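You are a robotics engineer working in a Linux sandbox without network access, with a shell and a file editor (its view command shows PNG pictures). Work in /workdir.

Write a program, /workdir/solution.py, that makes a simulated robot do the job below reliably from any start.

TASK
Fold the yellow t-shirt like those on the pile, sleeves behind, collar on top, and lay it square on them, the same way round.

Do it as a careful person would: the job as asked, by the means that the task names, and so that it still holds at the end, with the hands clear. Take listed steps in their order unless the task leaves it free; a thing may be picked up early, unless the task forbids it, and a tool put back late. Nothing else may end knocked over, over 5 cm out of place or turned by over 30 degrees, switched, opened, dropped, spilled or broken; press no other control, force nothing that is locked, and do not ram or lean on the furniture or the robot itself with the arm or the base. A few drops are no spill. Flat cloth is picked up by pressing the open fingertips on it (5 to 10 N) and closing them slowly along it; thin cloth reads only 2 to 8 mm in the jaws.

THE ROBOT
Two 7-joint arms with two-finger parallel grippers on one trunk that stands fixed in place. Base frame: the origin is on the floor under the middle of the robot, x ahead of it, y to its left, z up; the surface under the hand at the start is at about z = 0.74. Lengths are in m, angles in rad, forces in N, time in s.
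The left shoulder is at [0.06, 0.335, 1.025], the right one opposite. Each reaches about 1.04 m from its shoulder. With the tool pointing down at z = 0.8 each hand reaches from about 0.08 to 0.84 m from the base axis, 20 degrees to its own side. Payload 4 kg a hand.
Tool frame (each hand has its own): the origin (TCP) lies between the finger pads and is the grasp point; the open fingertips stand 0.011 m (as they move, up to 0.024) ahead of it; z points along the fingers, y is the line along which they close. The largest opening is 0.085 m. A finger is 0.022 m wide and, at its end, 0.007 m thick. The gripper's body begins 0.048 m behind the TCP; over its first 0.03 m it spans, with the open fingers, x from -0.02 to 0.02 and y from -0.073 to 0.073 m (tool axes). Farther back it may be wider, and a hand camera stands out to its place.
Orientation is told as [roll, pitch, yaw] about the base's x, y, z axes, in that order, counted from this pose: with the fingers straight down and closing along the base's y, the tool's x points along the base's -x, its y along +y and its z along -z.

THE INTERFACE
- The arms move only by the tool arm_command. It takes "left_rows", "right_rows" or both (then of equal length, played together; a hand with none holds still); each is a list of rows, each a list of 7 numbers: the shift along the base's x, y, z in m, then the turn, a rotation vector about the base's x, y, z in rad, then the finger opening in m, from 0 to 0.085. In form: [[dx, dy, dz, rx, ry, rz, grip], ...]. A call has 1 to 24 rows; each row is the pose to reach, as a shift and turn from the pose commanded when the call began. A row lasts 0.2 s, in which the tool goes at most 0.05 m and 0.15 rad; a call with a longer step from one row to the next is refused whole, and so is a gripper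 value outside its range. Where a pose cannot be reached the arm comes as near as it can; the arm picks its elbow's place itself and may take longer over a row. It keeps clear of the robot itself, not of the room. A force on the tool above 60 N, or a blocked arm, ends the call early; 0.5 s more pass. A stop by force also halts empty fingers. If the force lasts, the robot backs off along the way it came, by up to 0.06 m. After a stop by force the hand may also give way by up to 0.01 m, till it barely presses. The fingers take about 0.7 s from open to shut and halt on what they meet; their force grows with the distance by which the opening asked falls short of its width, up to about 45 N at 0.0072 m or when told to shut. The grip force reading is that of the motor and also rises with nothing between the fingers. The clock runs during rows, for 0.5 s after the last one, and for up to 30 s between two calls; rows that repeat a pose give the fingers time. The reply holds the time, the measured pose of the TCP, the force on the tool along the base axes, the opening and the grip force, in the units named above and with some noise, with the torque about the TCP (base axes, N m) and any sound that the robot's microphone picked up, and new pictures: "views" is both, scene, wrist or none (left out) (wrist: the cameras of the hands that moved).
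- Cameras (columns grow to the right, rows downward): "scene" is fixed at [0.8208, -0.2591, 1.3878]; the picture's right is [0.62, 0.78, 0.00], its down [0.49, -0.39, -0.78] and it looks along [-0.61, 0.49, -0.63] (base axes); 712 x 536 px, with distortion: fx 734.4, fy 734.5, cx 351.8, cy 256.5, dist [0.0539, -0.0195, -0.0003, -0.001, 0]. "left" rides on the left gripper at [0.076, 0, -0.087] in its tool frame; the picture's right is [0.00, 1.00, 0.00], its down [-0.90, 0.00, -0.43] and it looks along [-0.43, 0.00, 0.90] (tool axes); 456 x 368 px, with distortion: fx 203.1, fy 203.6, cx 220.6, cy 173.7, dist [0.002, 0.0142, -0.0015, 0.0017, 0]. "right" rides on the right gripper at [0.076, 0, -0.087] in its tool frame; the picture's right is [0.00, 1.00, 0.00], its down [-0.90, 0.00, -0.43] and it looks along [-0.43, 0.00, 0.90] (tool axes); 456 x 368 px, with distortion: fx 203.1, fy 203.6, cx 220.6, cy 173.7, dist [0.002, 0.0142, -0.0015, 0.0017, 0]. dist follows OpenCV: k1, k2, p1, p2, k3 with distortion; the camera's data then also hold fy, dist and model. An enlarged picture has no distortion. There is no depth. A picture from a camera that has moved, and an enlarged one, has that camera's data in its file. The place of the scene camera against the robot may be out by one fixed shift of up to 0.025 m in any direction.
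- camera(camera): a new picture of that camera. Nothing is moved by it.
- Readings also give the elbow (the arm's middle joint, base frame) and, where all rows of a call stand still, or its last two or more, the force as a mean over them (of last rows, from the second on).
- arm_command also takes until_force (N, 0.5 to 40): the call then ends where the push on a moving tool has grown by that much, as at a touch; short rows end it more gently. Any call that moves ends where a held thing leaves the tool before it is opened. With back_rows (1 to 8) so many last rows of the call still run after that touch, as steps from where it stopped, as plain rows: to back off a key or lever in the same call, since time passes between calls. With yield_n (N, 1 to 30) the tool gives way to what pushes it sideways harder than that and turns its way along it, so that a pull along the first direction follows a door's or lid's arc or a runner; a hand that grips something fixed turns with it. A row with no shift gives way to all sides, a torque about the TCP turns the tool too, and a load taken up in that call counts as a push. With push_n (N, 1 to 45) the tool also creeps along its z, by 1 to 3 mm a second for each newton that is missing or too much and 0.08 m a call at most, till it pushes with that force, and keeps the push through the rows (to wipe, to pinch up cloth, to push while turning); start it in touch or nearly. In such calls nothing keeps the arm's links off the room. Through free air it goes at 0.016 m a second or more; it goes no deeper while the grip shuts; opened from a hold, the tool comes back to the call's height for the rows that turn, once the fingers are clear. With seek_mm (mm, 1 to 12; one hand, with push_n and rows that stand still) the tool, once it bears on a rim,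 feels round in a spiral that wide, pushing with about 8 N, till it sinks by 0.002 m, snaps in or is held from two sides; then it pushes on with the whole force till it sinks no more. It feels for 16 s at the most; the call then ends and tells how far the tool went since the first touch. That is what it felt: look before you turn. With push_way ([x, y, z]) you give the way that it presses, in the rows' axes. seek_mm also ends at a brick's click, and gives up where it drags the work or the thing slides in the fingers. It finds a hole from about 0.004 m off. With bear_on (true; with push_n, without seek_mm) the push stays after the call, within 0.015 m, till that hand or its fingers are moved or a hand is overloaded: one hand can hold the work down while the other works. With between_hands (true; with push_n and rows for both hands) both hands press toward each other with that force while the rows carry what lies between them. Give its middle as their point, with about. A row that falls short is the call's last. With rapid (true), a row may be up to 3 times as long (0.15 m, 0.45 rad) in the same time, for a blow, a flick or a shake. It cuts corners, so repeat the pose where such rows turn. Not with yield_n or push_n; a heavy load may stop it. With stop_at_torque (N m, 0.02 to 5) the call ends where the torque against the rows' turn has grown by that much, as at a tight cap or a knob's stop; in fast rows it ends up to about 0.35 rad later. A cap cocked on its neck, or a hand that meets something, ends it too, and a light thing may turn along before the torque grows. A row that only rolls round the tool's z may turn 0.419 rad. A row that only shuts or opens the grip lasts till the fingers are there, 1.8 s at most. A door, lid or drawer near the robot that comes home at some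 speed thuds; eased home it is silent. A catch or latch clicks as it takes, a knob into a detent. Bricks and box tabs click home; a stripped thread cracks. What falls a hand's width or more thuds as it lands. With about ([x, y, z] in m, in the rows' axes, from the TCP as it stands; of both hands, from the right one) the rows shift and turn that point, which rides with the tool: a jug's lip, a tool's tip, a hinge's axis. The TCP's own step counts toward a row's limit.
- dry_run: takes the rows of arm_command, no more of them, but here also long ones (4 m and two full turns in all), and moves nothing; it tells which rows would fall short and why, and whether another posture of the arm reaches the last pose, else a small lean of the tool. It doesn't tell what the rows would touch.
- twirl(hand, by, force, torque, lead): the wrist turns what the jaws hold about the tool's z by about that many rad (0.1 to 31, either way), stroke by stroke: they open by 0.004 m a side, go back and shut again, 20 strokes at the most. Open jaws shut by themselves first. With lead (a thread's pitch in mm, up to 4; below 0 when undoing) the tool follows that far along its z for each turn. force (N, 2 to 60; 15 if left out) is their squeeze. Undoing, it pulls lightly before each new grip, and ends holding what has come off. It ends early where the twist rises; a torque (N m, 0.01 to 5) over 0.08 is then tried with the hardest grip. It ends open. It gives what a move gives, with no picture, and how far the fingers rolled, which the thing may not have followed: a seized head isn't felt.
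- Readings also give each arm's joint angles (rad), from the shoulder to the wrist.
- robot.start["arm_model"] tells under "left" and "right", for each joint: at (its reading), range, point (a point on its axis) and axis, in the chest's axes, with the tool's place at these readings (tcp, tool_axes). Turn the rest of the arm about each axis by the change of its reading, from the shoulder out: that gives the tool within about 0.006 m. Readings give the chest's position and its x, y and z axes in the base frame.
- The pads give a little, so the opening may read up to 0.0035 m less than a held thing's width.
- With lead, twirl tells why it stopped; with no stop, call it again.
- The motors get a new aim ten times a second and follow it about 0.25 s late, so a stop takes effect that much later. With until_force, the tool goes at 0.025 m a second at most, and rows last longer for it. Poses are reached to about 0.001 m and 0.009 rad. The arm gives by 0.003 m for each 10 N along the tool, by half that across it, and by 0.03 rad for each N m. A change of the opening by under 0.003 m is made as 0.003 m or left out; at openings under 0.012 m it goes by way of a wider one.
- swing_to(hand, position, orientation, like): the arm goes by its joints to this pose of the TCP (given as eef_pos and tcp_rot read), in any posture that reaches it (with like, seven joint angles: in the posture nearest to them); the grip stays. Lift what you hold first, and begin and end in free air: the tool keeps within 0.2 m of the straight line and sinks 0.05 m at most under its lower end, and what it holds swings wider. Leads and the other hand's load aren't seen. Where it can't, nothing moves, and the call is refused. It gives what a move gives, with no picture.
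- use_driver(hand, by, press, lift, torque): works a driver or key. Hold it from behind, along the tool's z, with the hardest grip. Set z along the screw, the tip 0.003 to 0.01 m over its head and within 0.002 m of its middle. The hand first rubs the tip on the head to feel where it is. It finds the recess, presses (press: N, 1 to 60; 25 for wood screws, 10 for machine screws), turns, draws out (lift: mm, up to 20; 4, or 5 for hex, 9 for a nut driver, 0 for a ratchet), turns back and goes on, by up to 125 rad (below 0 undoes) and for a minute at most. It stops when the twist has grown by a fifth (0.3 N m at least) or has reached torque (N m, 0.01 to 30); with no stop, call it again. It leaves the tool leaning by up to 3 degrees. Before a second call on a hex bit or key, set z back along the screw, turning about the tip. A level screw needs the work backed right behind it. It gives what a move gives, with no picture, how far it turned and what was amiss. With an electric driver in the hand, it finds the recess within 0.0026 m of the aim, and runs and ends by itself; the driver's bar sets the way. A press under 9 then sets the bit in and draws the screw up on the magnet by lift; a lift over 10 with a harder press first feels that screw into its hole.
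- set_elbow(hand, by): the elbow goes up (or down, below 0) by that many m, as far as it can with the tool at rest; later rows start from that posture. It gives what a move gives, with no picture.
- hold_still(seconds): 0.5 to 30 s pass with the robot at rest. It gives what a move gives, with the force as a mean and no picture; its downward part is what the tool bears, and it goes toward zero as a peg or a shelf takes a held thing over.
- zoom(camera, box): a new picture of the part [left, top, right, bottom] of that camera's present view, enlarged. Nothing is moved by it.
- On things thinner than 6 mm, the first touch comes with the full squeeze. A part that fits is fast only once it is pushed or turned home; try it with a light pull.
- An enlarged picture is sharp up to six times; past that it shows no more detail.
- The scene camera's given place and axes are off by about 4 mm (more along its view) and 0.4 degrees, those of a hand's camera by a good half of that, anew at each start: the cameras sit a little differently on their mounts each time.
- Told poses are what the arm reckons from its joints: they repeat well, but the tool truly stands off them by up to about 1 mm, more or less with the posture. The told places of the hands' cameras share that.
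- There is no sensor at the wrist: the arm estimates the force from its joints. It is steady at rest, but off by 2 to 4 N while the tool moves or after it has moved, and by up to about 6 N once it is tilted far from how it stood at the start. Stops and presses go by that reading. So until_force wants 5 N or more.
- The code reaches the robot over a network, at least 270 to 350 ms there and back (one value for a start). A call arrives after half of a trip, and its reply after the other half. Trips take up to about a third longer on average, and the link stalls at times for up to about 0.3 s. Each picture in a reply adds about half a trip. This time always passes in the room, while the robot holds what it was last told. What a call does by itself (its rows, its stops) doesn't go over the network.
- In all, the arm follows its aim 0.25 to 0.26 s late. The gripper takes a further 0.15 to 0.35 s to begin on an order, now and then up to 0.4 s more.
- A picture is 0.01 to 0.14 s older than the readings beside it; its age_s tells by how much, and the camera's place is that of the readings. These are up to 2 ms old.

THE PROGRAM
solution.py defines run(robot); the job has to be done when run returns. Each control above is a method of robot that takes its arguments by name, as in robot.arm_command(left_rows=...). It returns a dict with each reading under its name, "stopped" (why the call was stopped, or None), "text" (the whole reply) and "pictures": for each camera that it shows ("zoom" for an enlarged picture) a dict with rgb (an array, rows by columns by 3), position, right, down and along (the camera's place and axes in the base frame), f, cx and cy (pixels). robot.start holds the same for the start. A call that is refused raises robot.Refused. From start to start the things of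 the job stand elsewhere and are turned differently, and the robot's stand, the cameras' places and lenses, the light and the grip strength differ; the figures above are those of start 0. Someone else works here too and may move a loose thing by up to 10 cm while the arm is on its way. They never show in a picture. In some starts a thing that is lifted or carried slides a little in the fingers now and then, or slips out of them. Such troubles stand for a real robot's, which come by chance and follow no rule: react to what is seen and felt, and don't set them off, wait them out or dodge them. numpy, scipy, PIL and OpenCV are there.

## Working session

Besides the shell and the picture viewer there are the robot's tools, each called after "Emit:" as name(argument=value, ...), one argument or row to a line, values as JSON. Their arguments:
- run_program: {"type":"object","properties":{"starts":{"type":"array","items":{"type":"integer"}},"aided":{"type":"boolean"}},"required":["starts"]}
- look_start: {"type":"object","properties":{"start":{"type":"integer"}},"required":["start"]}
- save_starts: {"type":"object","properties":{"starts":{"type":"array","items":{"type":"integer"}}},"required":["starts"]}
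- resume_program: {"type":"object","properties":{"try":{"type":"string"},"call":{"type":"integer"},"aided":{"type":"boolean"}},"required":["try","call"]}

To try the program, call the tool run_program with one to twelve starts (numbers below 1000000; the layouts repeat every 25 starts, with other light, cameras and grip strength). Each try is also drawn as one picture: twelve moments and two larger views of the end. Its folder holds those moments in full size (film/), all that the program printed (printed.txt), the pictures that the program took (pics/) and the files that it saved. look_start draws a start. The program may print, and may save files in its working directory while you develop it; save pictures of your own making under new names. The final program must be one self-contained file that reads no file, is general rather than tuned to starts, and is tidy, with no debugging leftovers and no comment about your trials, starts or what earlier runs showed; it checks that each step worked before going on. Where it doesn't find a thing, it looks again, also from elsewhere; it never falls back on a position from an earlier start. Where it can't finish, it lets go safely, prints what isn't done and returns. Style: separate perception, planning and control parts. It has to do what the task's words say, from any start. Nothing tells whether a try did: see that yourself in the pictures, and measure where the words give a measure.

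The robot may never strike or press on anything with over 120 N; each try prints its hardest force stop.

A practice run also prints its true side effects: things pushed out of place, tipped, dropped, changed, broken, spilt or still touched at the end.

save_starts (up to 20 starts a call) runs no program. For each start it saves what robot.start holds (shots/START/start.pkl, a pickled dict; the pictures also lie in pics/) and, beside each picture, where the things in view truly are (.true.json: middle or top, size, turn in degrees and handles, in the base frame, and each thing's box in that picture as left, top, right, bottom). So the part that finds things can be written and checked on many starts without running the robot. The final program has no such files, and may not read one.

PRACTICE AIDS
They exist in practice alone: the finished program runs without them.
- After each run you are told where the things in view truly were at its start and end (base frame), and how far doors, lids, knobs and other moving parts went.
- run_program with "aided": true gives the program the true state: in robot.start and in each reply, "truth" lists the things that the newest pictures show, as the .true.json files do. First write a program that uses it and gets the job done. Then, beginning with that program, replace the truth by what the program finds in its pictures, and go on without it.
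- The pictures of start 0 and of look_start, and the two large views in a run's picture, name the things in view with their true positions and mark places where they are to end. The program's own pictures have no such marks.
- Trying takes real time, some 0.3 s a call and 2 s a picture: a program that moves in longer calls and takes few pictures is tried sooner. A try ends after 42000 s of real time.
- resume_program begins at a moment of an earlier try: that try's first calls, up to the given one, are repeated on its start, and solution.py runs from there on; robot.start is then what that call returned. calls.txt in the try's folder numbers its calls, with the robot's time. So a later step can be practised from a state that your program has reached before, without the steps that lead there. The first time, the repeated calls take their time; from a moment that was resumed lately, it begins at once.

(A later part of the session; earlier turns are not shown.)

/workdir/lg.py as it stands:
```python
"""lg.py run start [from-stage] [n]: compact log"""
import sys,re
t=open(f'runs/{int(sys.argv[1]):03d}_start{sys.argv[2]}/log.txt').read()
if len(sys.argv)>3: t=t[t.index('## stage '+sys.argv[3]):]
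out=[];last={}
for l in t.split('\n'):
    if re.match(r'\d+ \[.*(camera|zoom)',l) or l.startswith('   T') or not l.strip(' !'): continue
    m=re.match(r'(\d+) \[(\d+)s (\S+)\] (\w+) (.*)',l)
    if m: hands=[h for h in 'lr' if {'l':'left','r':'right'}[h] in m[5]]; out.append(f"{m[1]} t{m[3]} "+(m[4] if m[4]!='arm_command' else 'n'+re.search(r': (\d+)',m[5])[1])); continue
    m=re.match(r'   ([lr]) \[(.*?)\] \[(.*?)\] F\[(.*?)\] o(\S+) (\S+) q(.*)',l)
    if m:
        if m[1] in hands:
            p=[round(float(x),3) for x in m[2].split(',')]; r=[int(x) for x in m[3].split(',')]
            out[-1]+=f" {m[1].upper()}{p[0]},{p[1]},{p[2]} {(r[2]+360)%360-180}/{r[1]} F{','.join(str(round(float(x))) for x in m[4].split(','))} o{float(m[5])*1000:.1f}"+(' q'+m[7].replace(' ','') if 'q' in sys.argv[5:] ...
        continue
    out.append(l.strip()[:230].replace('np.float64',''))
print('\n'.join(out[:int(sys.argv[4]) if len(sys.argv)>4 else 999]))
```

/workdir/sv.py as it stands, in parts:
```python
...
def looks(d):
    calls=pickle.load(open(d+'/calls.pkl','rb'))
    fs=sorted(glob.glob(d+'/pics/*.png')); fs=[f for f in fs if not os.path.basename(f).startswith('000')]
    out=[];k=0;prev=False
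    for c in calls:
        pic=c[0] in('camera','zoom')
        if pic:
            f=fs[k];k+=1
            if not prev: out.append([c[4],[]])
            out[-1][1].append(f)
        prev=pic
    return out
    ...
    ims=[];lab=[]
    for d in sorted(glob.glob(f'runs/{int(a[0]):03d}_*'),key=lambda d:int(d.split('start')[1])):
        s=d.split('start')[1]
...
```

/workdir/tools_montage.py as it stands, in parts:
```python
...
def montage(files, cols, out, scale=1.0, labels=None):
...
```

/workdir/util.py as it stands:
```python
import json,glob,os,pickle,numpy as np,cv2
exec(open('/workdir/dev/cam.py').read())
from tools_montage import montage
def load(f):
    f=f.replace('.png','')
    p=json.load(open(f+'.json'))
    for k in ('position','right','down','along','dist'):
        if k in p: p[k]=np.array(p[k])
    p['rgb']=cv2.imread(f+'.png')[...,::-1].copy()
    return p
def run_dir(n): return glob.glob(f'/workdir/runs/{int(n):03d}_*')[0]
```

Emit:
run_program(
  starts=[100,124,123,103,116,113,110,105,106,108,118,121],
  aided=true,
)

```text
start 100: the program ran to its end; ended at 204 s after 100 calls; force stops 0; side effects: none; picture: runs/011_start100/film.png
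truly, at the start (base frame, m): yellow t-shirt middle [0.563, 0.125, 0.775], its own corners (two of the hem, then the upper outer ends) [[0.49, 0.157, 0.742], [0.569, 0.148, 0.742], [0.546, 0.025, 0.741], [0.532, 0.213, 0.743]], the middle of its top edge [0.633, 0.045, 0.742], 18% lying open; folded yellow t-shirt middle [0.506, -0.404, 0.771], turned -67.0 degrees; folded yellow t-shirt middle [0.514, -0.395, 0.75], turned -69.0 degrees
truly, at the end (base frame, m): yellow t-shirt middle [0.499, -0.416, 0.796], its own corners (two of the hem, then the upper outer ends) [[0.602, -0.322, 0.79], [0.633, -0.471, 0.777], [0.553, -0.46, 0.794], [0.48, -0.374, 0.799]], the middle of its top edge [0.591, -0.389, 0.789], 29% lying open; folded yellow t-shirt middle [0.506, -0.405, 0.771], turned -67.0 degrees; folded yellow t-shirt middle [0.514, -0.395, 0.75], turned -69.0 degrees
strip 0.191 0.94 folded 0.236 0.196 0.94 laid 0.236 0.229 0.86 [ 0.002 -0.011] -3

start 124: the program ran to its end; ended at 228 s after 115 calls; force stops 0; side effects: none; picture: runs/011_start124/film.png
truly, at the start (base frame, m): yellow t-shirt middle [0.623, 0.055, 0.775], its own corners (two of the hem, then the upper outer ends) [[0.551, 0.089, 0.742], [0.629, 0.078, 0.742], [0.602, -0.044, 0.741], [0.594, 0.144, 0.743]], the middle of its top edge [0.69, -0.028, 0.742], 18% lying open
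truly, at the end (base frame, m): yellow t-shirt middle [0.551, -0.513, 0.794], its own corners (two of the hem, then the upper outer ends) [[0.684, -0.407, 0.789], [0.646, -0.593, 0.791], [0.58, -0.596, 0.795], [0.588, -0.491, 0.793]], the middle of its top edge [0.658, -0.496, 0.789], 29% lying open; folded yellow t-shirt middle [0.561, -0.511, 0.771], turned -88.0 degrees; folded yellow t-shirt middle [0.57, -0.505, 0.75], turned -90.0 degrees
no hem strip 0.192 0.91 folded 0.211 0.194 0.94 laid 0.223 0.23 0.84 [-0.002  0.005] -4

start 123: the program ran to its end; ended at 204 s after 100 calls; force stops 0; side effects: none; picture: runs/011_start123/film.png
truly, at the start (base frame, m): yellow t-shirt middle [0.516, -0.032, 0.775], its own corners (two of the hem, then the upper outer ends) [[0.44, -0.01, 0.742], [0.519, -0.008, 0.742], [0.512, -0.133, 0.741], [0.473, 0.051, 0.743]], the middle of its top edge [0.596, -0.103, 0.742], 18% lying open; folded yellow t-shirt middle [0.586, -0.534, 0.771], turned -62.0 degrees; folded yellow t-shirt middle [0.593, -0.525, 0.75], turned -64.0 degrees
truly, at the end (base frame, m): yellow t-shirt middle [0.567, -0.552, 0.797], its own corners (two of the hem, then the upper outer ends) [[0.662, -0.434, 0.796], [0.697, -0.617, 0.742], [0.566, -0.625, 0.801], [0.488, -0.51, 0.793]], the middle of its top edge [0.641, -0.505, 0.789], 30% lying open; folded yellow t-shirt middle [0.586, -0.534, 0.771], turned -62.0 degrees; folded yellow t-shirt middle [0.593, -0.525, 0.75], turned -64.0 degrees
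strip 0.198 0.92 folded 0.239 0.206 0.94 laid 0.235 0.224 0.84 [ 0.002 -0.006] -5

start 103: the program ran to its end; ended at 234 s after 113 calls; force stops 0; side effects: none; picture: runs/011_start103/film.png
truly, at the start (base frame, m): yellow t-shirt middle [0.527, -0.245, 0.775], its own corners (two of the hem, then the upper outer ends) [[0.449, -0.266, 0.742], [0.516, -0.224, 0.742], [0.575, -0.334, 0.741], [0.447, -0.196, 0.743]], the middle of its top edge [0.631, -0.264, 0.742], 18% lying open
truly, at the end (base frame, m): yellow t-shirt middle [0.475, -0.812, 0.796], its own corners (two of the hem, then the upper outer ends) [[0.594, -0.795, 0.79], [0.554, -0.912, 0.792], [0.482, -0.879, 0.799], [0.513, -0.747, 0.796]], the middle of its top edge [0.568, -0.871, 0.788], 28% lying open; folded yellow t-shirt middle [0.491, -0.811, 0.771], turned -105.0 degrees; folded yellow t-shirt middle [0.494, -0.814, 0.75], turned -105.0 degrees
strip 0.189 0.93 folded 0.221 0.192 0.93 laid 0.223 0.218 0.84 [-0.006 -0.007] -2

start 116: the program ran to its end; ended at 270 s after 127 calls; force stops 0; side effects: tee pile was pushed out of place; picture: runs/011_start116/film.png
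truly, at the start (base frame, m): yellow t-shirt middle [0.562, -0.183, 0.775], its own corners (two of the hem, then the upper outer ends) [[0.482, -0.187, 0.742], [0.556, -0.159, 0.742], [0.59, -0.28, 0.741], [0.494, -0.118, 0.743]], the middle of its top edge [0.66, -0.223, 0.742], 18% lying open; folded yellow t-shirt middle [0.659, -0.673, 0.771], turned -119.0 degrees
truly, at the end (base frame, m): yellow t-shirt middle [0.518, -0.497, 0.795], its own corners (two of the hem, then the upper outer ends) [[0.657, -0.473, 0.793], [0.574, -0.648, 0.775], [0.494, -0.558, 0.79], [0.591, -0.5, 0.787]], the middle of its top edge [0.594, -0.567, 0.79], 31% lying open; folded yellow t-shirt middle [0.531, -0.496, 0.771], turned -110.0 degrees; folded yellow t-shirt middle [0.539, -0.501, 0.75], turned -113.0 degrees
strip 0.2 0.92 folded 0.236 0.197 0.93 laid 0.225 0.236 0.84 [-0.004 -0.005] -1

start 113: the program ran to its end; ended at 316 s after 152 calls; force stops 5, the hardest at 85 N; side effects: tee pile was pushed out of place; picture: runs/011_start113/film.png
truly, at the start (base frame, m): yellow t-shirt middle [0.473, -0.043, 0.775], its own corners (two of the hem, then the upper outer ends) [[0.393, -0.048, 0.742], [0.467, -0.019, 0.742], [0.503, -0.139, 0.741], [0.404, 0.021, 0.743]], the middle of its top edge [0.572, -0.082, 0.742], 18% lying open
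truly, at the end (base frame, m): yellow t-shirt middle [0.584, -0.767, 0.772], its own corners (two of the hem, then the upper outer ends) [[0.635, -0.624, 0.772], [0.704, -0.566, 0.751], [0.643, -0.801, 0.748], [0.606, -0.864, 0.742]], the middle of its top edge [0.45, -0.865, 0.783], 29% lying open; folded yellow t-shirt middle [0.467, -0.765, 0.771], turned -65.0 degrees; folded yellow t-shirt middle [0.474, -0.752, 0.75], turned -69.0 degrees
EMPTY EMPTY tuck left 0.18 0.207 tuck right 0.14 -0.213 strip 0.189 0.6 EMPTY folded 0.262 0.221 0.64 EMPTY laid 0.396 0.234 0.67 [ 0.089 -0.016] 3

start 110: the program ran to its end; ended at 243 s after 119 calls; force stops 0; side effects: none; picture: runs/011_start110/film.png
truly, at the start (base frame, m): yellow t-shirt middle [0.46, -0.139, 0.775], its own corners (two of the hem, then the upper outer ends) [[0.384, -0.115, 0.742], [0.463, -0.116, 0.742], [0.451, -0.24, 0.741], [0.42, -0.055, 0.743]], the middle of its top edge [0.537, -0.213, 0.742], 18% lying open; folded yellow t-shirt middle [0.412, -0.597, 0.771], turned -57.0 degrees; folded yellow t-shirt middle [0.417, -0.588, 0.75], turned -60.0 degrees
truly, at the end (base frame, m): yellow t-shirt middle [0.504, -0.526, 0.774], its own corners (two of the hem, then the upper outer ends) [[0.518, -0.494, 0.751], [0.574, -0.582, 0.744], [0.522, -0.588, 0.793], [0.47, -0.478, 0.786]], the middle of its top edge [0.605, -0.531, 0.742], 19% lying open; folded yellow t-shirt middle [0.378, -0.621, 0.771], turned -57.0 degrees; folded yellow t-shirt middle [0.387, -0.609, 0.75], turned -59.0 degrees
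strip 0.201 0.92 folded 0.228 0.204 0.93 laid 0.353 0.223 0.72 [0.079 0.012] -3

start 105: the program ran to its end; ended at 211 s after 100 calls; force stops 0; side effects: none; picture: runs/011_start105/film.png
truly, at the start (base frame, m): yellow t-shirt middle [0.567, 0.45, 0.775], its own corners (two of the hem, then the upper outer ends) [[0.488, 0.458, 0.742], [0.566, 0.474, 0.742], [0.581, 0.349, 0.741], [0.51, 0.524, 0.743]], the middle of its top edge [0.659, 0.395, 0.742], 18% lying open
truly, at the end (base frame, m): yellow t-shirt middle [0.667, -0.139, 0.793], its own corners (two of the hem, then the upper outer ends) [[0.782, -0.081, 0.79], [0.739, -0.261, 0.779], [0.667, -0.214, 0.79], [0.726, -0.12, 0.786]], the middle of its top edge [0.785, -0.164, 0.783], 31% lying open; folded yellow t-shirt middle [0.679, -0.139, 0.771], turned -95.0 degrees; folded yellow t-shirt middle [0.688, -0.141, 0.75], turned -98.0 degrees
strip 0.206 0.92 folded 0.216 0.205 0.96 laid 0.226 0.245 0.79 [-0.003  0.   ] -1

start 106: the program ran to its end; ended at 241 s after 113 calls; force stops 0; side effects: none; picture: runs/011_start106/film.png
truly, at the start (base frame, m): yellow t-shirt middle [0.621, -0.036, 0.775], its own corners (two of the hem, then the upper outer ends) [[0.55, 0.001, 0.742], [0.628, -0.013, 0.742], [0.597, -0.134, 0.741], [0.595, 0.054, 0.743]], the middle of its top edge [0.686, -0.12, 0.742], 18% lying open
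truly, at the end (base frame, m): yellow t-shirt middle [0.612, -0.648, 0.793], its own corners (two of the hem, then the upper outer ends) [[0.752, -0.576, 0.792], [0.719, -0.768, 0.757], [0.626, -0.702, 0.786], [0.627, -0.612, 0.794]], the middle of its top edge [0.712, -0.659, 0.789], 31% lying open; folded yellow t-shirt middle [0.627, -0.645, 0.771], turned -93.0 degrees; folded yellow t-shirt middle [0.633, -0.648, 0.75], turned -94.0 degrees
strip 0.21 0.9 folded 0.23 0.21 0.93 laid 0.224 0.241 0.87 [-0.004 -0.003] -2

start 108: the program ran to its end; ended at 245 s after 123 calls; force stops 0; side effects: none; picture: runs/011_start108/film.png
truly, at the start (base frame, m): yellow t-shirt middle [0.43, 0.047, 0.775], its own corners (two of the hem, then the upper outer ends) [[0.356, 0.019, 0.742], [0.418, 0.067, 0.742], [0.486, -0.037, 0.741], [0.346, 0.088, 0.743]], the middle of its top edge [0.536, 0.037, 0.742], 18% lying open; folded yellow t-shirt middle [0.386, -0.539, 0.771], turned -82.0 degrees; folded yellow t-shirt middle [0.398, -0.528, 0.75], turned -85.0 degrees
truly, at the end (base frame, m): yellow t-shirt middle [0.376, -0.551, 0.797], its own corners (two of the hem, then the upper outer ends) [[0.497, -0.472, 0.793], [0.501, -0.589, 0.799], [0.4, -0.617, 0.795], [0.356, -0.433, 0.78]], the middle of its top edge [0.481, -0.591, 0.812], 30% lying open; folded yellow t-shirt middle [0.386, -0.539, 0.771], turned -82.0 degrees; folded yellow t-shirt middle [0.398, -0.528, 0.75], turned -85.0 degrees
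tuck left 0.11 0.144 tuck right 0.11 -0.135 strip 0.195 0.94 folded 0.234 0.206 0.86 laid 0.225 0.236 0.88 [-0.002 -0.005] -4

start 118: the program ran to its end; ended at 275 s after 123 calls; force stops 0; side effects: none; picture: runs/011_start118/film.png
truly, at the start (base frame, m): yellow t-shirt middle [0.621, -0.224, 0.775], its own corners (two of the hem, then the upper outer ends) [[0.541, -0.226, 0.742], [0.616, -0.2, 0.742], [0.648, -0.321, 0.741], [0.554, -0.158, 0.743]], the middle of its top edge [0.719, -0.266, 0.742], 18% lying open
truly, at the end (base frame, m): yellow t-shirt middle [0.596, -0.694, 0.792], its own corners (two of the hem, then the upper outer ends) [[0.685, -0.594, 0.791], [0.73, -0.748, 0.742], [0.661, -0.745, 0.795], [0.547, -0.596, 0.8]], the middle of its top edge [0.695, -0.673, 0.789], 33% lying open; folded yellow t-shirt middle [0.614, -0.677, 0.75], turned -66.0 degrees
tuck right 0.11 -0.135 strip 0.223 0.92 folded 0.235 0.236 0.92 laid 0.228 0.25 0.88 [ 0.004 -0.009] 0

start 121: the program ran to its end; ended at 277 s after 128 calls; force stops 0; side effects: none; picture: runs/011_start121/film.png
truly, at the start (base frame, m): yellow t-shirt middle [0.494, 0.033, 0.775], its own corners (two of the hem, then the upper outer ends) [[0.416, 0.052, 0.742], [0.495, 0.057, 0.742], [0.493, -0.068, 0.741], [0.448, 0.115, 0.743]], the middle of its top edge [0.577, -0.034, 0.742], 18% lying open
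truly, at the end (base frame, m): yellow t-shirt middle [0.467, -0.511, 0.776], its own corners (two of the hem, then the upper outer ends) [[0.528, -0.5, 0.794], [0.502, -0.393, 0.742], [0.536, -0.452, 0.759], [0.32, -0.495, 0.781]], the middle of its top edge [0.502, -0.606, 0.769], 26% lying open; folded yellow t-shirt middle [0.367, -0.601, 0.771], turned -93.0 degrees; folded yellow t-shirt middle [0.379, -0.6, 0.75], turned -96.0 degrees
tuck right 0.12 -0.128 strip 0.208 0.83 EMPTY folded 0.306 0.205 0.8 EMPTY laid 0.317 0.306 0.57 [0.05  0.057] -1
```

```bash
cd /workdir; python - <<'E'
s=open('sv.py').read()
s=s.replace("            if not prev: out.append([c[4],[]])","            if not prev or out[-1][0]!=c[4]: out.append([c[4],[]])")
s=s.replace("key=lambda d:int(d.split('start')[1])):","key=lambda d:(a.index(d.split('start')[1],2) if d.split('start')[1] in a[2:] else int(d.split('start')[1]))):")
open('sv.py','w').write(s)
E
python sv.py 11 'strip,folded,laid' 100 124 123 103 116 113 110 105 106 108 118 121 --px 260 --cols 6
```

```text
(no output)
```

View /workdir/tmp/a.png

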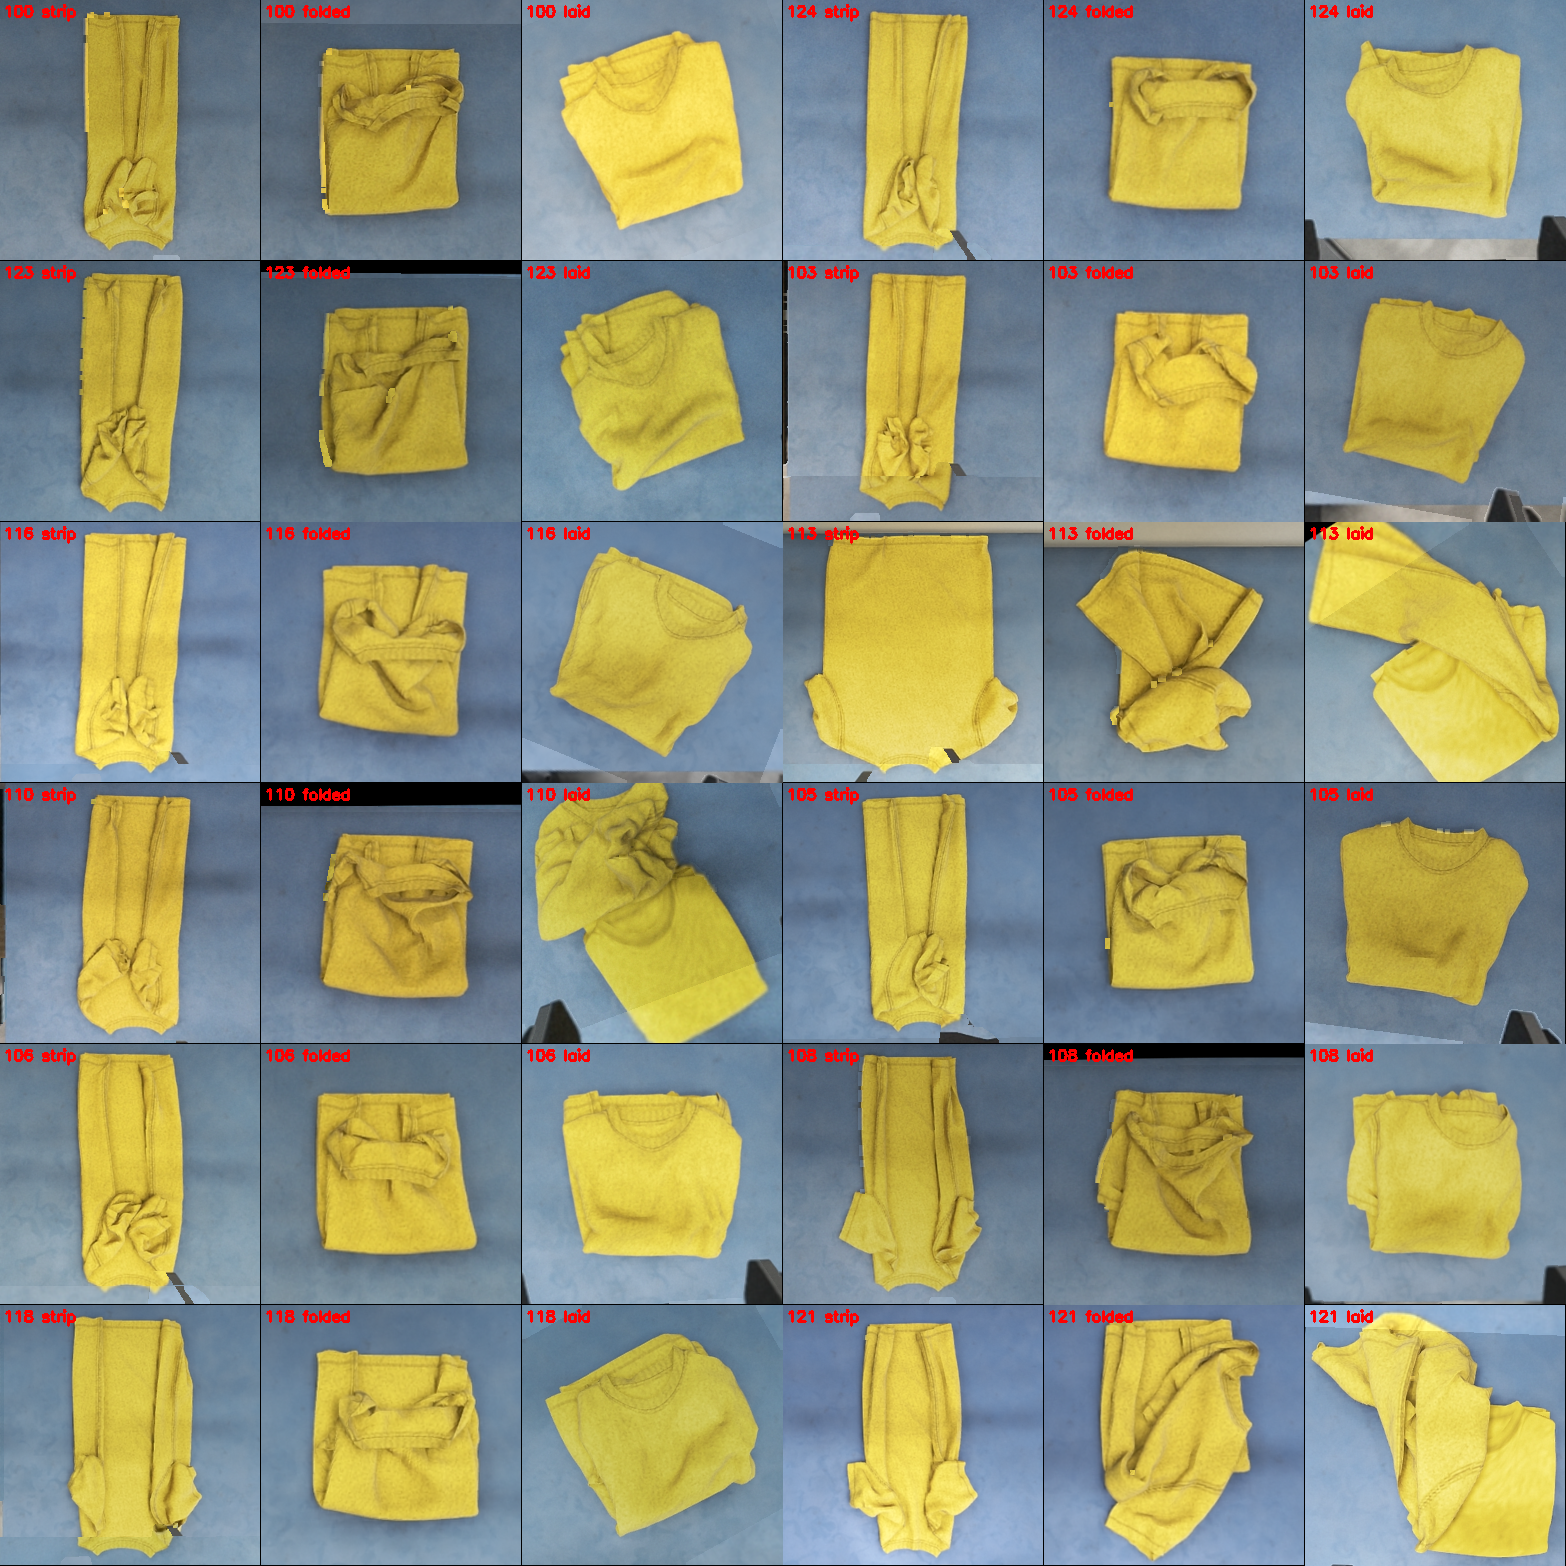

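```bash
cd /workdir; grep -h '## table' runs/011_start{113,110,116,121}/log.txt | cut -c1-150; echo == 113; python lg.py 11 113 spread 16 | cut -c1-230; echo == 110; python lg.py 11 110 pile 42 | cut -c1-200; echo == 116;  python lg.py 11 116 low 14 | cut -c1-200
```

```text
## table Table(front=0.362, left=0.242) [0.522, -0.748] 27.0 -0.038
## table Table(front=0.18799999999999994, left=0.246) [0.419, -0.593] 29.0 -0.034
## table Table(front=0.33999999999999997, left=0.19200000000000006) [0.658, -0.673] -31.0 -0.088
## table Table(front=0.24199999999999988, left=0.39) [0.394, -0.579] -5.0 0.0
== 113
## stage spread
34 t80.4 n12 L0.555,0.132,1.238 0/14 F0,-1,0 o85.3 R0.558,-0.208,1.245 0/11 F1,0,0 o85.3
! stops so far: 1
39 t86.7 n8 R0.473,-0.187,0.915 45/39 F0,2,1 o34.9
! stops so far: 1
## stage hover
## grips [0.876, 0.112, 0.767, -15.322, 27.0, 0.035] [0.57, 0.164, 0.767, 44.377, 39.0, 0.035]
40 t89.8 n11 L0.873,0.111,0.875 -15/34 F-18,2,9 o35.3
! stops so far: 1
41 t92.4 n8 R0.57,0.164,0.867 44/39 F0,2,0 o34.9
! stops so far: 1
44 t94.8 n4 L0.867,0.118,0.895 -15/31 F-2,0,9 o35.3 R0.571,0.163,0.811 44/39 F-2,1,-1 o34.9
! stops so far: 2, the hardest at 85 N
! stopped in row 3 (left hand): the force on the tool passed its limit at 85 N (the readings are from after the stop); the commanded pose is now the measured one
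## press {'left': 0.20000000000000107, 'right': -1.5}
45 t96.0 n1 L0.861,0.11,0.877 -14/28 F-11,-3,3 o35.3 R0.571,0.163,0.806 44/39 F-1,1,1 o34.9
== 110
## stage pile
79 t167.2 n11 R0.358,-0.559,1.152 24/22 F-1,-2,0 o84.7
! right hand out of reach, approached as far as the arm can: row 10 (row 10: joint 6, 7 at its end (1 is at the shoulder); short by 0.021 m and 0.017 rad)
80 t168.3 n2 R0.357,-0.561,1.151 24/22 F0,-2,0 o84.7
! right hand out of reach, approached as far as the arm can: row 1 (row 1: joint 6, 7 at its end (1 is at the shoulder); short by 0.031 m and 0.035 rad)
## stage hover
## grips [0.629, 0.064, 0.768, -53.303, 33.0, 0.04] [0.626, -0.1, 0.767, 11.697, 15.0, 0.04]
83 t173.9 n13 L0.628,0.066,0.867 -53/33 F-1,-1,-2 o39.7 R0.626,-0.102,0.867 12/15 F0,0,0 o40.3
86 t176.6 n4 L0.628,0.064,0.769 -53/33 F0,2,0 o40.0 R0.626,-0.099,0.771 12/15 F-1,-1,7 o40.9
## press {'left': 2.0, 'right': 7.0}
87 t178.4 n1 L0.629,0.064,0.768 -53/33 F-2,3,7 o40.0 R0.627,-0.099,0.768 12/15 F0,-2,9 o50.5
## press {'left': 8.299999999999999, 'right': 9.100000000000001}
88 t180.1 n1 L0.627,0.06,0.769 -53/33 F0,-3,7 o7.2 R0.626,-0.096,0.772 12/16 F0,1,13 o6.4
89 t182.8 n9 L0.753,0.059,1.078 -53/32 F-1,-6,-3 o7.2 R0.742,-0.108,1.079 12/23 F1,5,0 o6.1
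90 t187.9 n19 L0.474,-0.405,1.083 -31/56 F1,0,-4 o6.7 R0.561,-0.542,1.088 19/16 F0,0,0 o5.2
! right hand out of reach, approached as far as the arm can: row 16 (row 16: joint 6, 7 at its end (1 is at the shoulder); short by 0.018 m and 0.017 rad)
91 t189.8 n12 L0.483,-0.421,1.065 -34/55 F-1,2,-3 o6.7 R0.561,-0.544,1.087 19/16 F0,0,0 o5.2
! right hand out of reach, approached as far as the arm can: row 1 (row 1: joint 6, 7 at its end (1 is at the shoulder); short by 0.026 m and 0.017 rad)
92 t192.1 n8 L0.471,-0.429,1.095 -33/55 F0,1,-2 o34.8 R0.556,-0.545,1.098 18/16 F2,-1,0 o35.1
! right hand out of reach, approached as far as the arm can: row 6 (row 6: joint 6, 7 at its end (1 is at the shoulder); short by 0.021 m and 0.0 rad)
93 t197.3 n18 L0.416,0.385,1.169 0/12 F-1,1,-1 o85.3
## stage laid
94 t198.7 n6 R0.508,-0.559,1.106 20/18 F1,-1,0 o51.9
! right hand out of reach, approached as far as the arm can: row 2 (row 2: joint 6, 7 at its end (1 is at the shoulder); short by 0.03 m and 0.035 rad)
95 t200.2 n5 R0.489,-0.563,1.108 21/19 F1,-1,1 o85.3
! right hand out of reach, approached as far as the arm can: row 1 (row 1: joint 6, 7 at its end (1 is at the shoulder); short by 0.019 m and 0.017 rad)
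## stage stereo
98 t202.9 n2 R0.455,-0.502,1.108 21/19 F1,-1,1 o85.3
## stage low
100 t206.0 n8 R0.302,-0.645,0.917 -36/33 F-1,0,2 o85.3
## push [0.572, -0.466] [-0.062, -0.05]
102 t210.5 n10 R0.608,-0.449,0.931 26/-6 F0,-1,0 o85.3
! right hand out of reach, approached as far as the arm can: row 10 (row 10: joint 6, 7 at its end (1 is at the shoulder); short by 0.006 m and 0.017 rad)
103 t214.7 n16 R0.557,-0.493,0.912 27/-6 F0,-1,0 o85.3
## stage pushed
104 t217.4 n8 R0.421,-0.562,1.046 27/12 F1,-1,0 o85.3
! right hand out of reach, approached as far as the arm can: row 5 (row 5: joint 6, 7 at its end (1 is at the shoulder); short by 0.011 m and 0.017 rad)
105 t218.5 n3 R0.413,-0.565,1.053 27/13 F1,-1,0 o85.3
! right hand out of reach, approached as far as the arm can: row 1 (row 1: joint 6, 7 at its end (1 is at the shoulder); short by 0.036 m and 0.052 rad)
## push [0.517, -0.476] [-0.018, -0.019]
108 t221.8 n5 R0.557,-0.454,0.932 27/-6 F0,-1,0 o85.3
109 t226.1 n13 R0.545,-0.472,0.911 27/-6 F1,0,1 o85.3
== 116
## stage low
111 t242.2 n6 R0.41,-0.448,0.917 -19/27 F0,-1,1 o85.2
## push [0.433, -0.413] [0.148, -0.138]
113 t244.1 n2 R0.388,-0.395,0.935 -23/21 F0,0,0 o85.2
114 t246.8 n22 R0.388,-0.394,0.865 -23/26 F0,2,0 o85.2
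! right hand out of reach, approached as far as the arm can: row 2 (row 2: joint 4 at its end (1 is at the shoulder); short by 0.017 m and 0.017 rad)
## stage pushed
115 t249.9 n9 R0.599,-0.583,1.138 -23/24 F0,0,2 o85.2
## push [0.445, -0.411] [0.139, -0.144]
118 t253.8 n8 R0.4,-0.39,0.934 -26/21 F0,1,0 o85.2
119 t255.8 n22 R0.401,-0.389,0.847 -26/27 F-1,-1,1 o85.2
! right hand out of reach, approached as far as the arm can: row 3 (row 3: joint 4 at its end (1 is at the shoulder); short by 0.042 m and 0.052 rad)
## stage pushed
120 t258.8 n9 R0.601,-0.589,1.139 -26/24 F1,-1,0 o85.2
```

```bash
cd /workdir; echo == 121; python lg.py 11 121 tucked 14 | cut -c1-200; python sv.py 11 'opened,spread,pushed,tucked' 113 110 124 116 121 --px 220 --cols 7
```

```text
== 121
## stage tucked
73 t161.1 n9 L0.53,0.173,1.241 0/12 F1,0,0 o85.3 R0.532,-0.167,1.238 0/12 F1,-1,0 o85.3
## stage hover
## grips [0.405, 0.102, 0.767, -39.386, 15.0, 0.035] [0.393, -0.057, 0.767, 30.614, 15.0, 0.035]
78 t167.3 n9 L0.406,0.101,0.866 -40/15 F-1,2,0 o35.7 R0.393,-0.057,0.868 31/15 F1,0,1 o35.7
81 t170.4 n4 L0.405,0.102,0.767 -39/15 F-2,1,0 o35.7 R0.393,-0.056,0.768 31/15 F0,0,5 o35.7
## press {'left': 0.8, 'right': 3.8000000000000003}
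82 t172.3 n1 L0.404,0.102,0.765 -39/15 F-1,1,4 o35.7 R0.393,-0.057,0.768 31/15 F0,-2,13 o34.9
## press {'left': 4.6000000000000005, 'right': 11.700000000000001}
83 t174.6 n1 L0.403,0.101,0.765 -39/15 F0,-1,6 o0.0 R0.395,-0.058,0.769 30/15 F4,-3,16 o3.6
84 t179.1 n13 L0.762,0.081,0.781 -30/15 F0,3,-3 o0.0 R0.746,-0.087,0.778 21/15 F-1,-1,4 o3.6
85 t182.6 n9 L0.8,0.08,0.888 -30/21 F-1,-1,-2 o34.9 R0.785,-0.091,0.885 21/18 F1,-1,1 o35.7
## stage folded
86 t185.6 n10 L0.53,0.176,1.24 0/12 F0,1,-3 o84.8 R0.53,-0.163,1.239 0/12 F1,-1,1 o85.3
```

View /workdir/tmp/a.png

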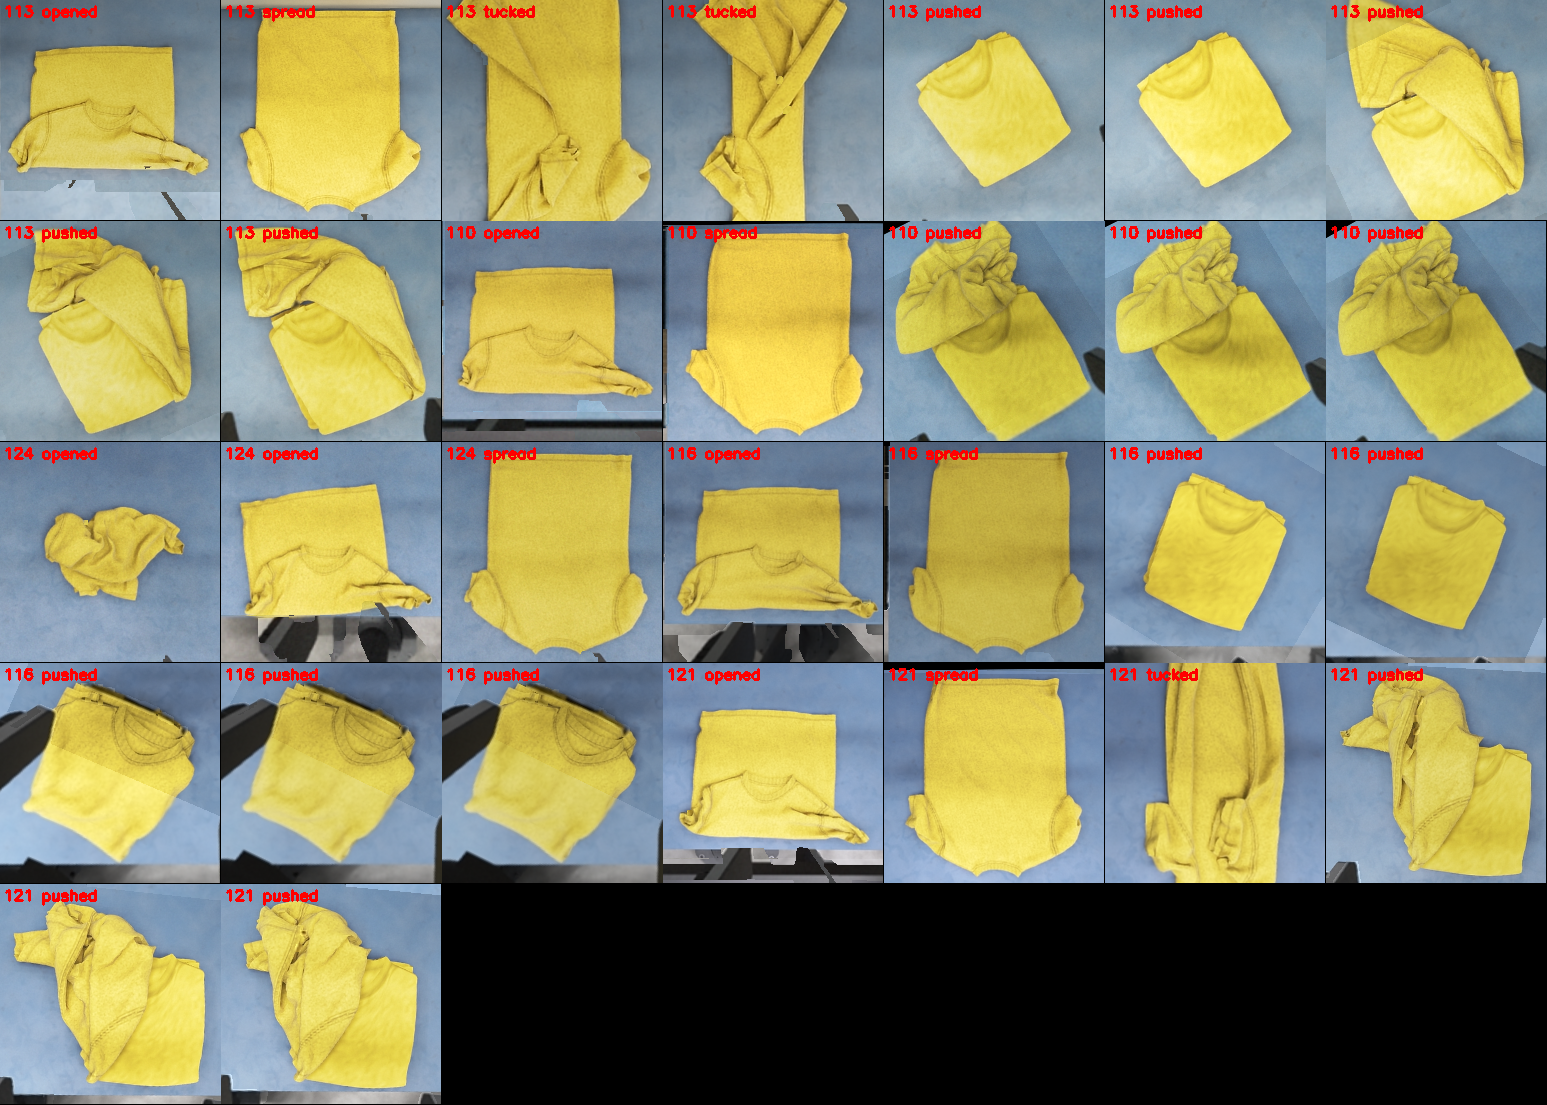

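```bash
cd /workdir; python - <<'E'
from sv import *
ims=[];lab=[]
for s in (100,124,103,105,106,116):
    d=f'runs/011_start{s}'
    for stage,files in looks(d):
        for f in files:
            if stage in('laid',) and 'zoom' in f: ims.append(cv2.resize(cv2.imread(f),(390,316))); lab.append(f'{s} {stage}')
            if stage=='low': ims.append(cv2.resize(cv2.imread(f),(390,316))); lab.append(f'{s} {stage}')
    c=pickle.load(open(d+'/calls.pkl','rb'))
    print(s,[(st,[x['top_z'] for x in r.get('truth',[]) if x['name']=='yellow t-shirt']) for n,k,r,t,st in c if n=='camera' and k['camera']=='right' and st in('spread','strip','folded','laid')])
montage(ims,4,'tmp/a.png',1.0,lab)
st=pickle.load(open('shots/0/start.pkl','rb')); print([np.round(j['range'],2).tolist() for j in st['arm_model']['right']['joints']] if 'joints' in st['arm_model']['right'] else st['arm_model']['right'])
E
python lg.py 11 110 strip 30 q | grep -o '^[0-9]* \|R0.*' | tr '\n' ' ' | sed 's/ \([0-9][0-9]\)  /\n\1 /g' | cut -c1-120 | head -14; python lg.py 11 124 heap 16 | cut -c1-170; grep -h refined runs/011*/log.txt | tr '\n' ' '
```

```text
100 [('spread', [0.776]), ('strip', [0.781]), ('folded', [0.799]), ('laid', [0.825])]
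124 [('spread', [0.775]), ('strip', [0.779]), ('folded', [0.798]), ('laid', [0.831])]
103 [('spread', [0.779]), ('strip', [0.782]), ('folded', [0.799]), ('laid', [0.822])]
105 [('spread', [0.776]), ('strip', [0.781]), ('folded', [0.795]), ('laid', [0.817])]
106 [('spread', [0.773]), ('strip', [0.777]), ('folded', [0.796]), ('laid', [0.822])]
116 [('spread', [0.772]), ('strip', [0.779]), ('folded', [0.801]), ('laid', [0.822])]
{'at': [0.00209, 0.56828, -0.69167, 1.25856, 0.35256, 1.43257, 2.48186], 'range': [[-3.05433, 3.05433], [-2.19911, 2.19911], [-3.05433, 3.05433], [0.03491, 2.53073], [-3.05433, 3.05433], [-2.04204, 2.04204], [-3.05433, 3.05433]], 'point': [[0.06, -0.33, -0.1284], [0.06, -0.3354, 0.0], [0.1733, -0.3415, 0.1773], [0.2831, -0.3364, 0.3568], [0.4426, -0.2046, 0.3307], [0.5253, -0.14, 0.3164], [0.5253, -0.1395, 0.1489]], 'axis': [[0.0, 0.0, 1.0], [-0.0022, 1.0, 0.0], [-0.5382, -0.0012, -0.8428], [-0.5392, 0.7691, 0.3433], [-0.7818, -0.6086, 0.1356], [-0.6142, 0.7892, 0.0012], [-0.0011, -0.0024, 1.0]], 'slides': [False, False, False, False, False, False, False], 'tcp': [0.5255, -0.1391, 0.0069], 'tool_axes': [[-1.0, -0.0015, -0.0011], [-0.0015, 1.0, 0.0024], [0.0011, 0.0024, -1.0]]}
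61  R0.527,-0.201,1.239 0/12 F0,0,0 o85.3 q[-0.2,0.4,-1.0,0.9,-2.6,-1.8,2.6]
66 R0.383,-0.083,0.868 31/15 F0,-2,1 o34.8 q[0.0,0.5,-0.9,2.1,-2.2,-0.6,2.2]
69 R0.385,-0.084,0.768 32/15 F0,-2,9 o34.8 q[0.4,0.6,-0.3,2.2,-1.6,-0.2,1.5]
70 R0.385,-0.084,0.769 32/15 F2,-3,9 o3.2 q[0.4,0.6,-0.3,2.2,-1.6,-0.2,1.5]
71 R0.756,-0.108,0.781 22/15 F-1,2,2 o3.2 q[-0.0,1.2,-0.9,0.9,-2.2,-1.0,2.8]
72 R0.795,-0.112,0.888 22/18 F0,-1,0 o35.1 q[0.0,1.2,-0.9,0.7,-2.3,-1.2,3.0]
73 R0.528,-0.192,1.239 0/12 F0,-1,1 o84.7 q[-0.1,0.5,-1.0,0.8,-2.6,-1.8,2.6]
78 79  R0.358,-0.559,1.152 24/22 F-1,-2,0 o84.7 q[-1.5,1.2,-2.5,1.5,-2.1,-2.0,3.1]
80 R0.357,-0.561,1.151 24/22 F0,-2,0 o84.7 q[-1.5,1.2,-2.5,1.5,-2.1,-2.1,3.1]
83 R0.626,-0.102,0.867 12/15 F0,0,0 o40.3 q[-0.2,1.2,-1.5,1.4,-1.7,-1.4,2.1]
86 R0.626,-0.099,0.771 12/15 F-1,-1,7 o40.9 q[-0.2,1.4,-1.4,1.5,-1.6,-1.3,2.0]
87 R0.627,-0.099,0.768 12/15 F0,-2,9 o50.5 q[-0.2,1.4,-1.4,1.5,-1.6,-1.3,2.0]
88 R0.626,-0.096,0.772 12/16 F0,1,13 o6.4 q[-0.2,1.4,-1.4,1.5,-1.6,-1.3,2.0]
89 R0.742,-0.108,1.079 12/23 F1,5,0 o6.1 q[0.0,1.0,-1.5,0.7,-1.8,-1.6,2.6]
## stage heap
5 t21.3 n7 L0.55,0.195,1.239 0/12 F1,1,-1 o85.2 R0.549,-0.086,1.24 0/18 F-1,2,-2 o85.2
## stage hover
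## grips [0.593, 0.149, 0.765, 83.94, -12.0, 0.045] [0.609, -0.046, 0.765, -87.565, -12.0, 0.045]
10 t27.8 n13 L0.593,0.149,0.896 84/-12 F0,0,1 o45.1 R0.61,-0.044,0.895 -87/-12 F-1,0,-1 o45.1
## refined left [0.002, -0.011]
## refined right [0.004, -0.005]
13 t30.8 n5 L0.604,0.15,0.767 84/-12 F1,-1,4 o45.1 R0.604,-0.049,0.765 -87/-12 F-1,0,1 o45.1
## press {'left': 3.3, 'right': 2.4000000000000004}
14 t32.9 n1 L0.605,0.15,0.768 84/-12 F0,-2,6 o7.2 R0.604,-0.049,0.767 -87/-12 F1,0,1 o4.3
15 t35.5 n18 L0.696,0.147,0.995 48/15 F1,1,-2 o6.7 R0.699,-0.086,1.002 -50/16 F-2,1,-1 o4.3
! left hand out of reach, approached as far as the arm can: row 9 (row 9: the arm would meet the other arm; short by 0.025 m and 0.105 rad)
! right hand out of reach, approached as far as the arm can: row 9 (row 9: the arm would meet the other arm; short by 0.02 m and 0.087 rad)
16 t36.9 n9 L0.698,0.148,0.998 47/15 F0,0,-2 o6.7 R0.701,-0.088,1.005 -49/16 F0,-1,-1 o4.3
! stopped in row 1 (left hand): the force on the tool changed by as much as was asked; the commanded pose now lies on the row's line, as far along as the tool got
## taut 0.122 -0.517
## refined left [-0.002, -0.009] ## refined right [0.003, 0.001] ## refined left [0.003, -0.003] ## refined right [0.002, 0.005] ## refined left [0.003, -0.008] ## refined right [-0.01, 0.002] ## refined left [-0.002, -0.011] ## refined right [0.003, 0.002] ## refined left [-0.001, 0.001] ## refined right [0.002, 0.003] ## refined left [0.002, -0.007] ## refined right [0.008, -0.003] ## refined left [0.005, -0.0] ## refined right [0.003, 0.002] ## refined left [0.003, 0.0] ## refined right [0.003, 0.001] ## refined left [-0.008, -0.011] ## refined right [0.007, -0.0] ## refined left [-0.0, -0.006] ## refined right [0.002, 0.003] ## refined left [0.002, -0.012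] ## refined right [0.0, 0.0] ## refined left [0.002, -0.011] ## refined right [0.004, -0.005] ## refined left [0.002, 0.01] ## refined right [0.002, -0.006] 
```

View /workdir/tmp/a.png

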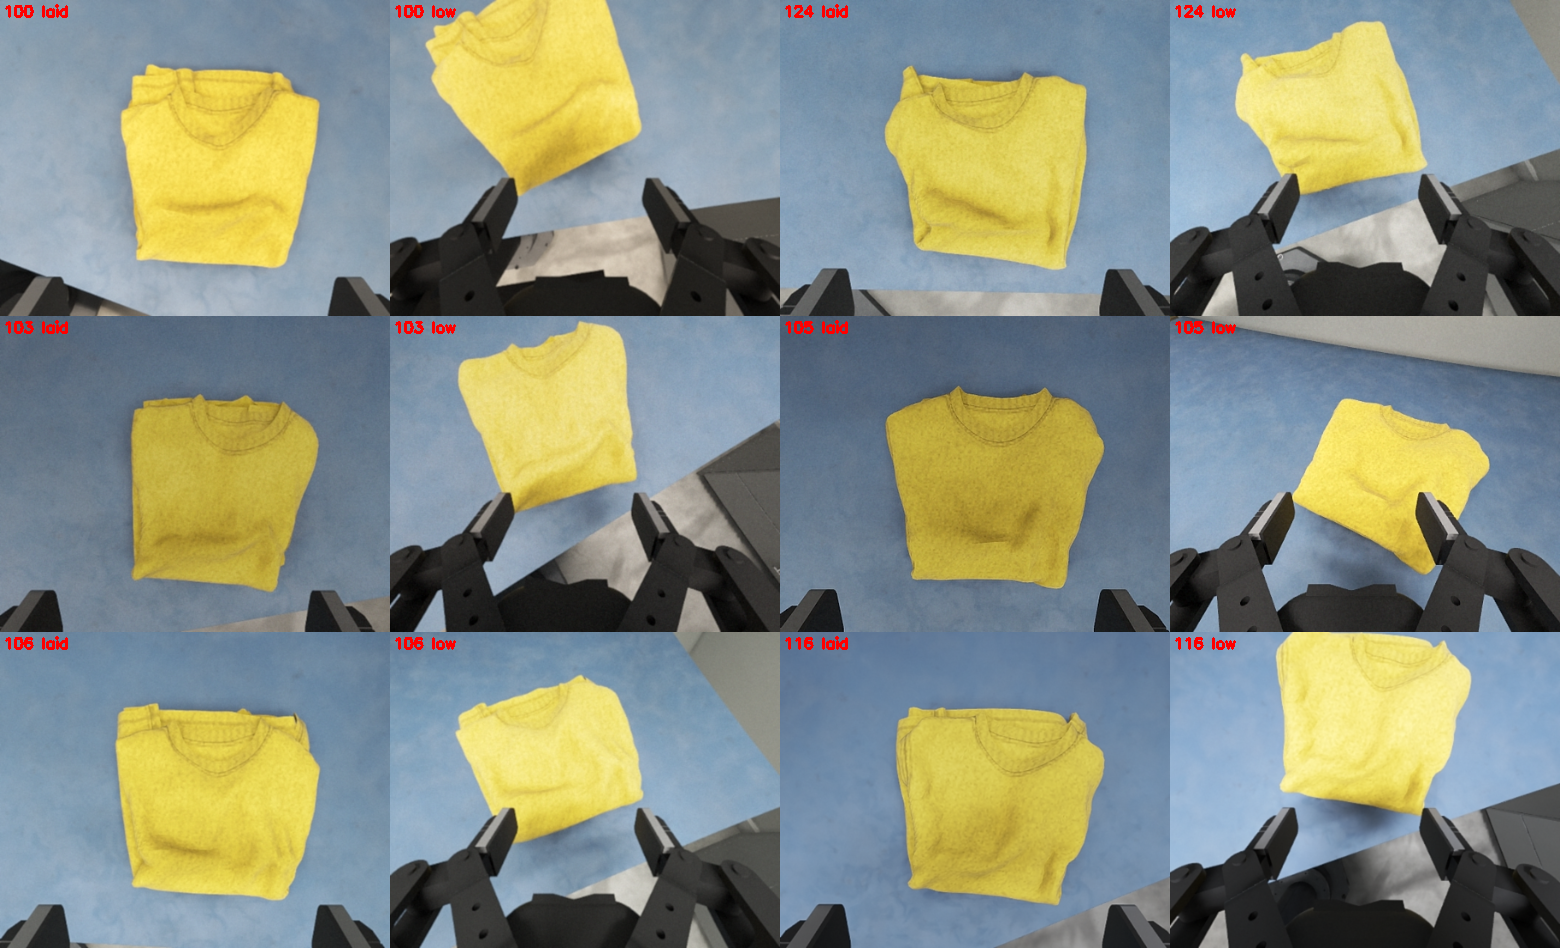

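```bash
cd /workdir; grep -n '## stage\|## table' runs/011_start100/log.txt | head -12; head -30 runs/011_start100/calls.txt | cut -c1-90; python lg.py 11 100 opened 14 | cut -c1-200
```

```text
11:## table Table(front=0.34199999999999997, left=0.44) [0.507, -0.403] 20.0 0.017
12:## stage heap
22:## stage hover
58:## stage opened
68:## stage hover
102:## stage spread
115:## stage hover
153:## stage hover
185:## stage strip
195:## stage hover
217:## stage folded
230:## stage pile
1 7.4 s swing_to
2 16.1 s swing_to
3 16.4 s camera
4 16.9 s camera
5 21.1 s arm_command
6 21.4 s camera
7 21.9 s camera
8 22.4 s zoom
9 22.9 s zoom
10 27.4 s arm_command
11 27.8 s camera
12 28.3 s camera
13 30.6 s arm_command
14 31.6 s arm_command
15 34.0 s arm_command
16 38.4 s arm_command
17 42.5 s arm_command
18 46.4 s arm_command
19 48.9 s arm_command
20 51.5 s arm_command
21 51.9 s camera
22 52.4 s camera
23 52.9 s zoom
24 53.4 s zoom
25 57.2 s arm_command
26 57.6 s camera
27 58.1 s camera
28 59.9 s arm_command
29 61.0 s arm_command
30 63.6 s arm_command
## stage opened
20 t51.5 n8 L0.538,0.187,1.238 0/12 F-1,-2,0 o85.3 R0.537,-0.153,1.239 0/12 F-1,1,-2 o84.8
## stage hover
## grips [0.649, 0.203, 0.764, 0.349, 0.0, 0.04] [0.651, -0.095, 0.764, 0.349, 0.0, 0.04]
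25 t57.2 n9 L0.649,0.203,0.865 0/0 F0,-2,0 o39.7 R0.652,-0.095,0.865 0/0 F-1,1,-2 o40.3
28 t59.9 n4 L0.649,0.203,0.765 0/0 F0,-3,1 o39.7 R0.651,-0.095,0.766 0/0 F0,1,2 o40.3
## press {'left': 1.0999999999999999, 'right': 3.9}
29 t61.0 n1 L0.649,0.202,0.764 0/0 F0,-2,6 o39.9 R0.651,-0.095,0.765 1/0 F-1,0,6 o40.7
## press {'left': 5.8, 'right': 7.0}
30 t63.6 n1 L0.65,0.199,0.766 0/0 F-1,-5,7 o4.0 R0.652,-0.091,0.767 1/0 F-1,3,7 o4.8
31 t67.9 n13 L0.495,0.141,1.282 -14/15 F0,-2,-2 o3.6 R0.495,-0.108,1.283 16/15 F-1,0,-2 o4.8
32 t70.5 n2 L0.494,0.172,1.286 -12/15 F1,-6,-1 o3.6 R0.494,-0.138,1.285 14/15 F-1,3,-2 o4.8
! stopped in row 2 (right hand): the force on the tool changed by as much as was asked; the commanded pose now lies on the row's line, as far along as the tool got
## taut 0.154 4.648
```

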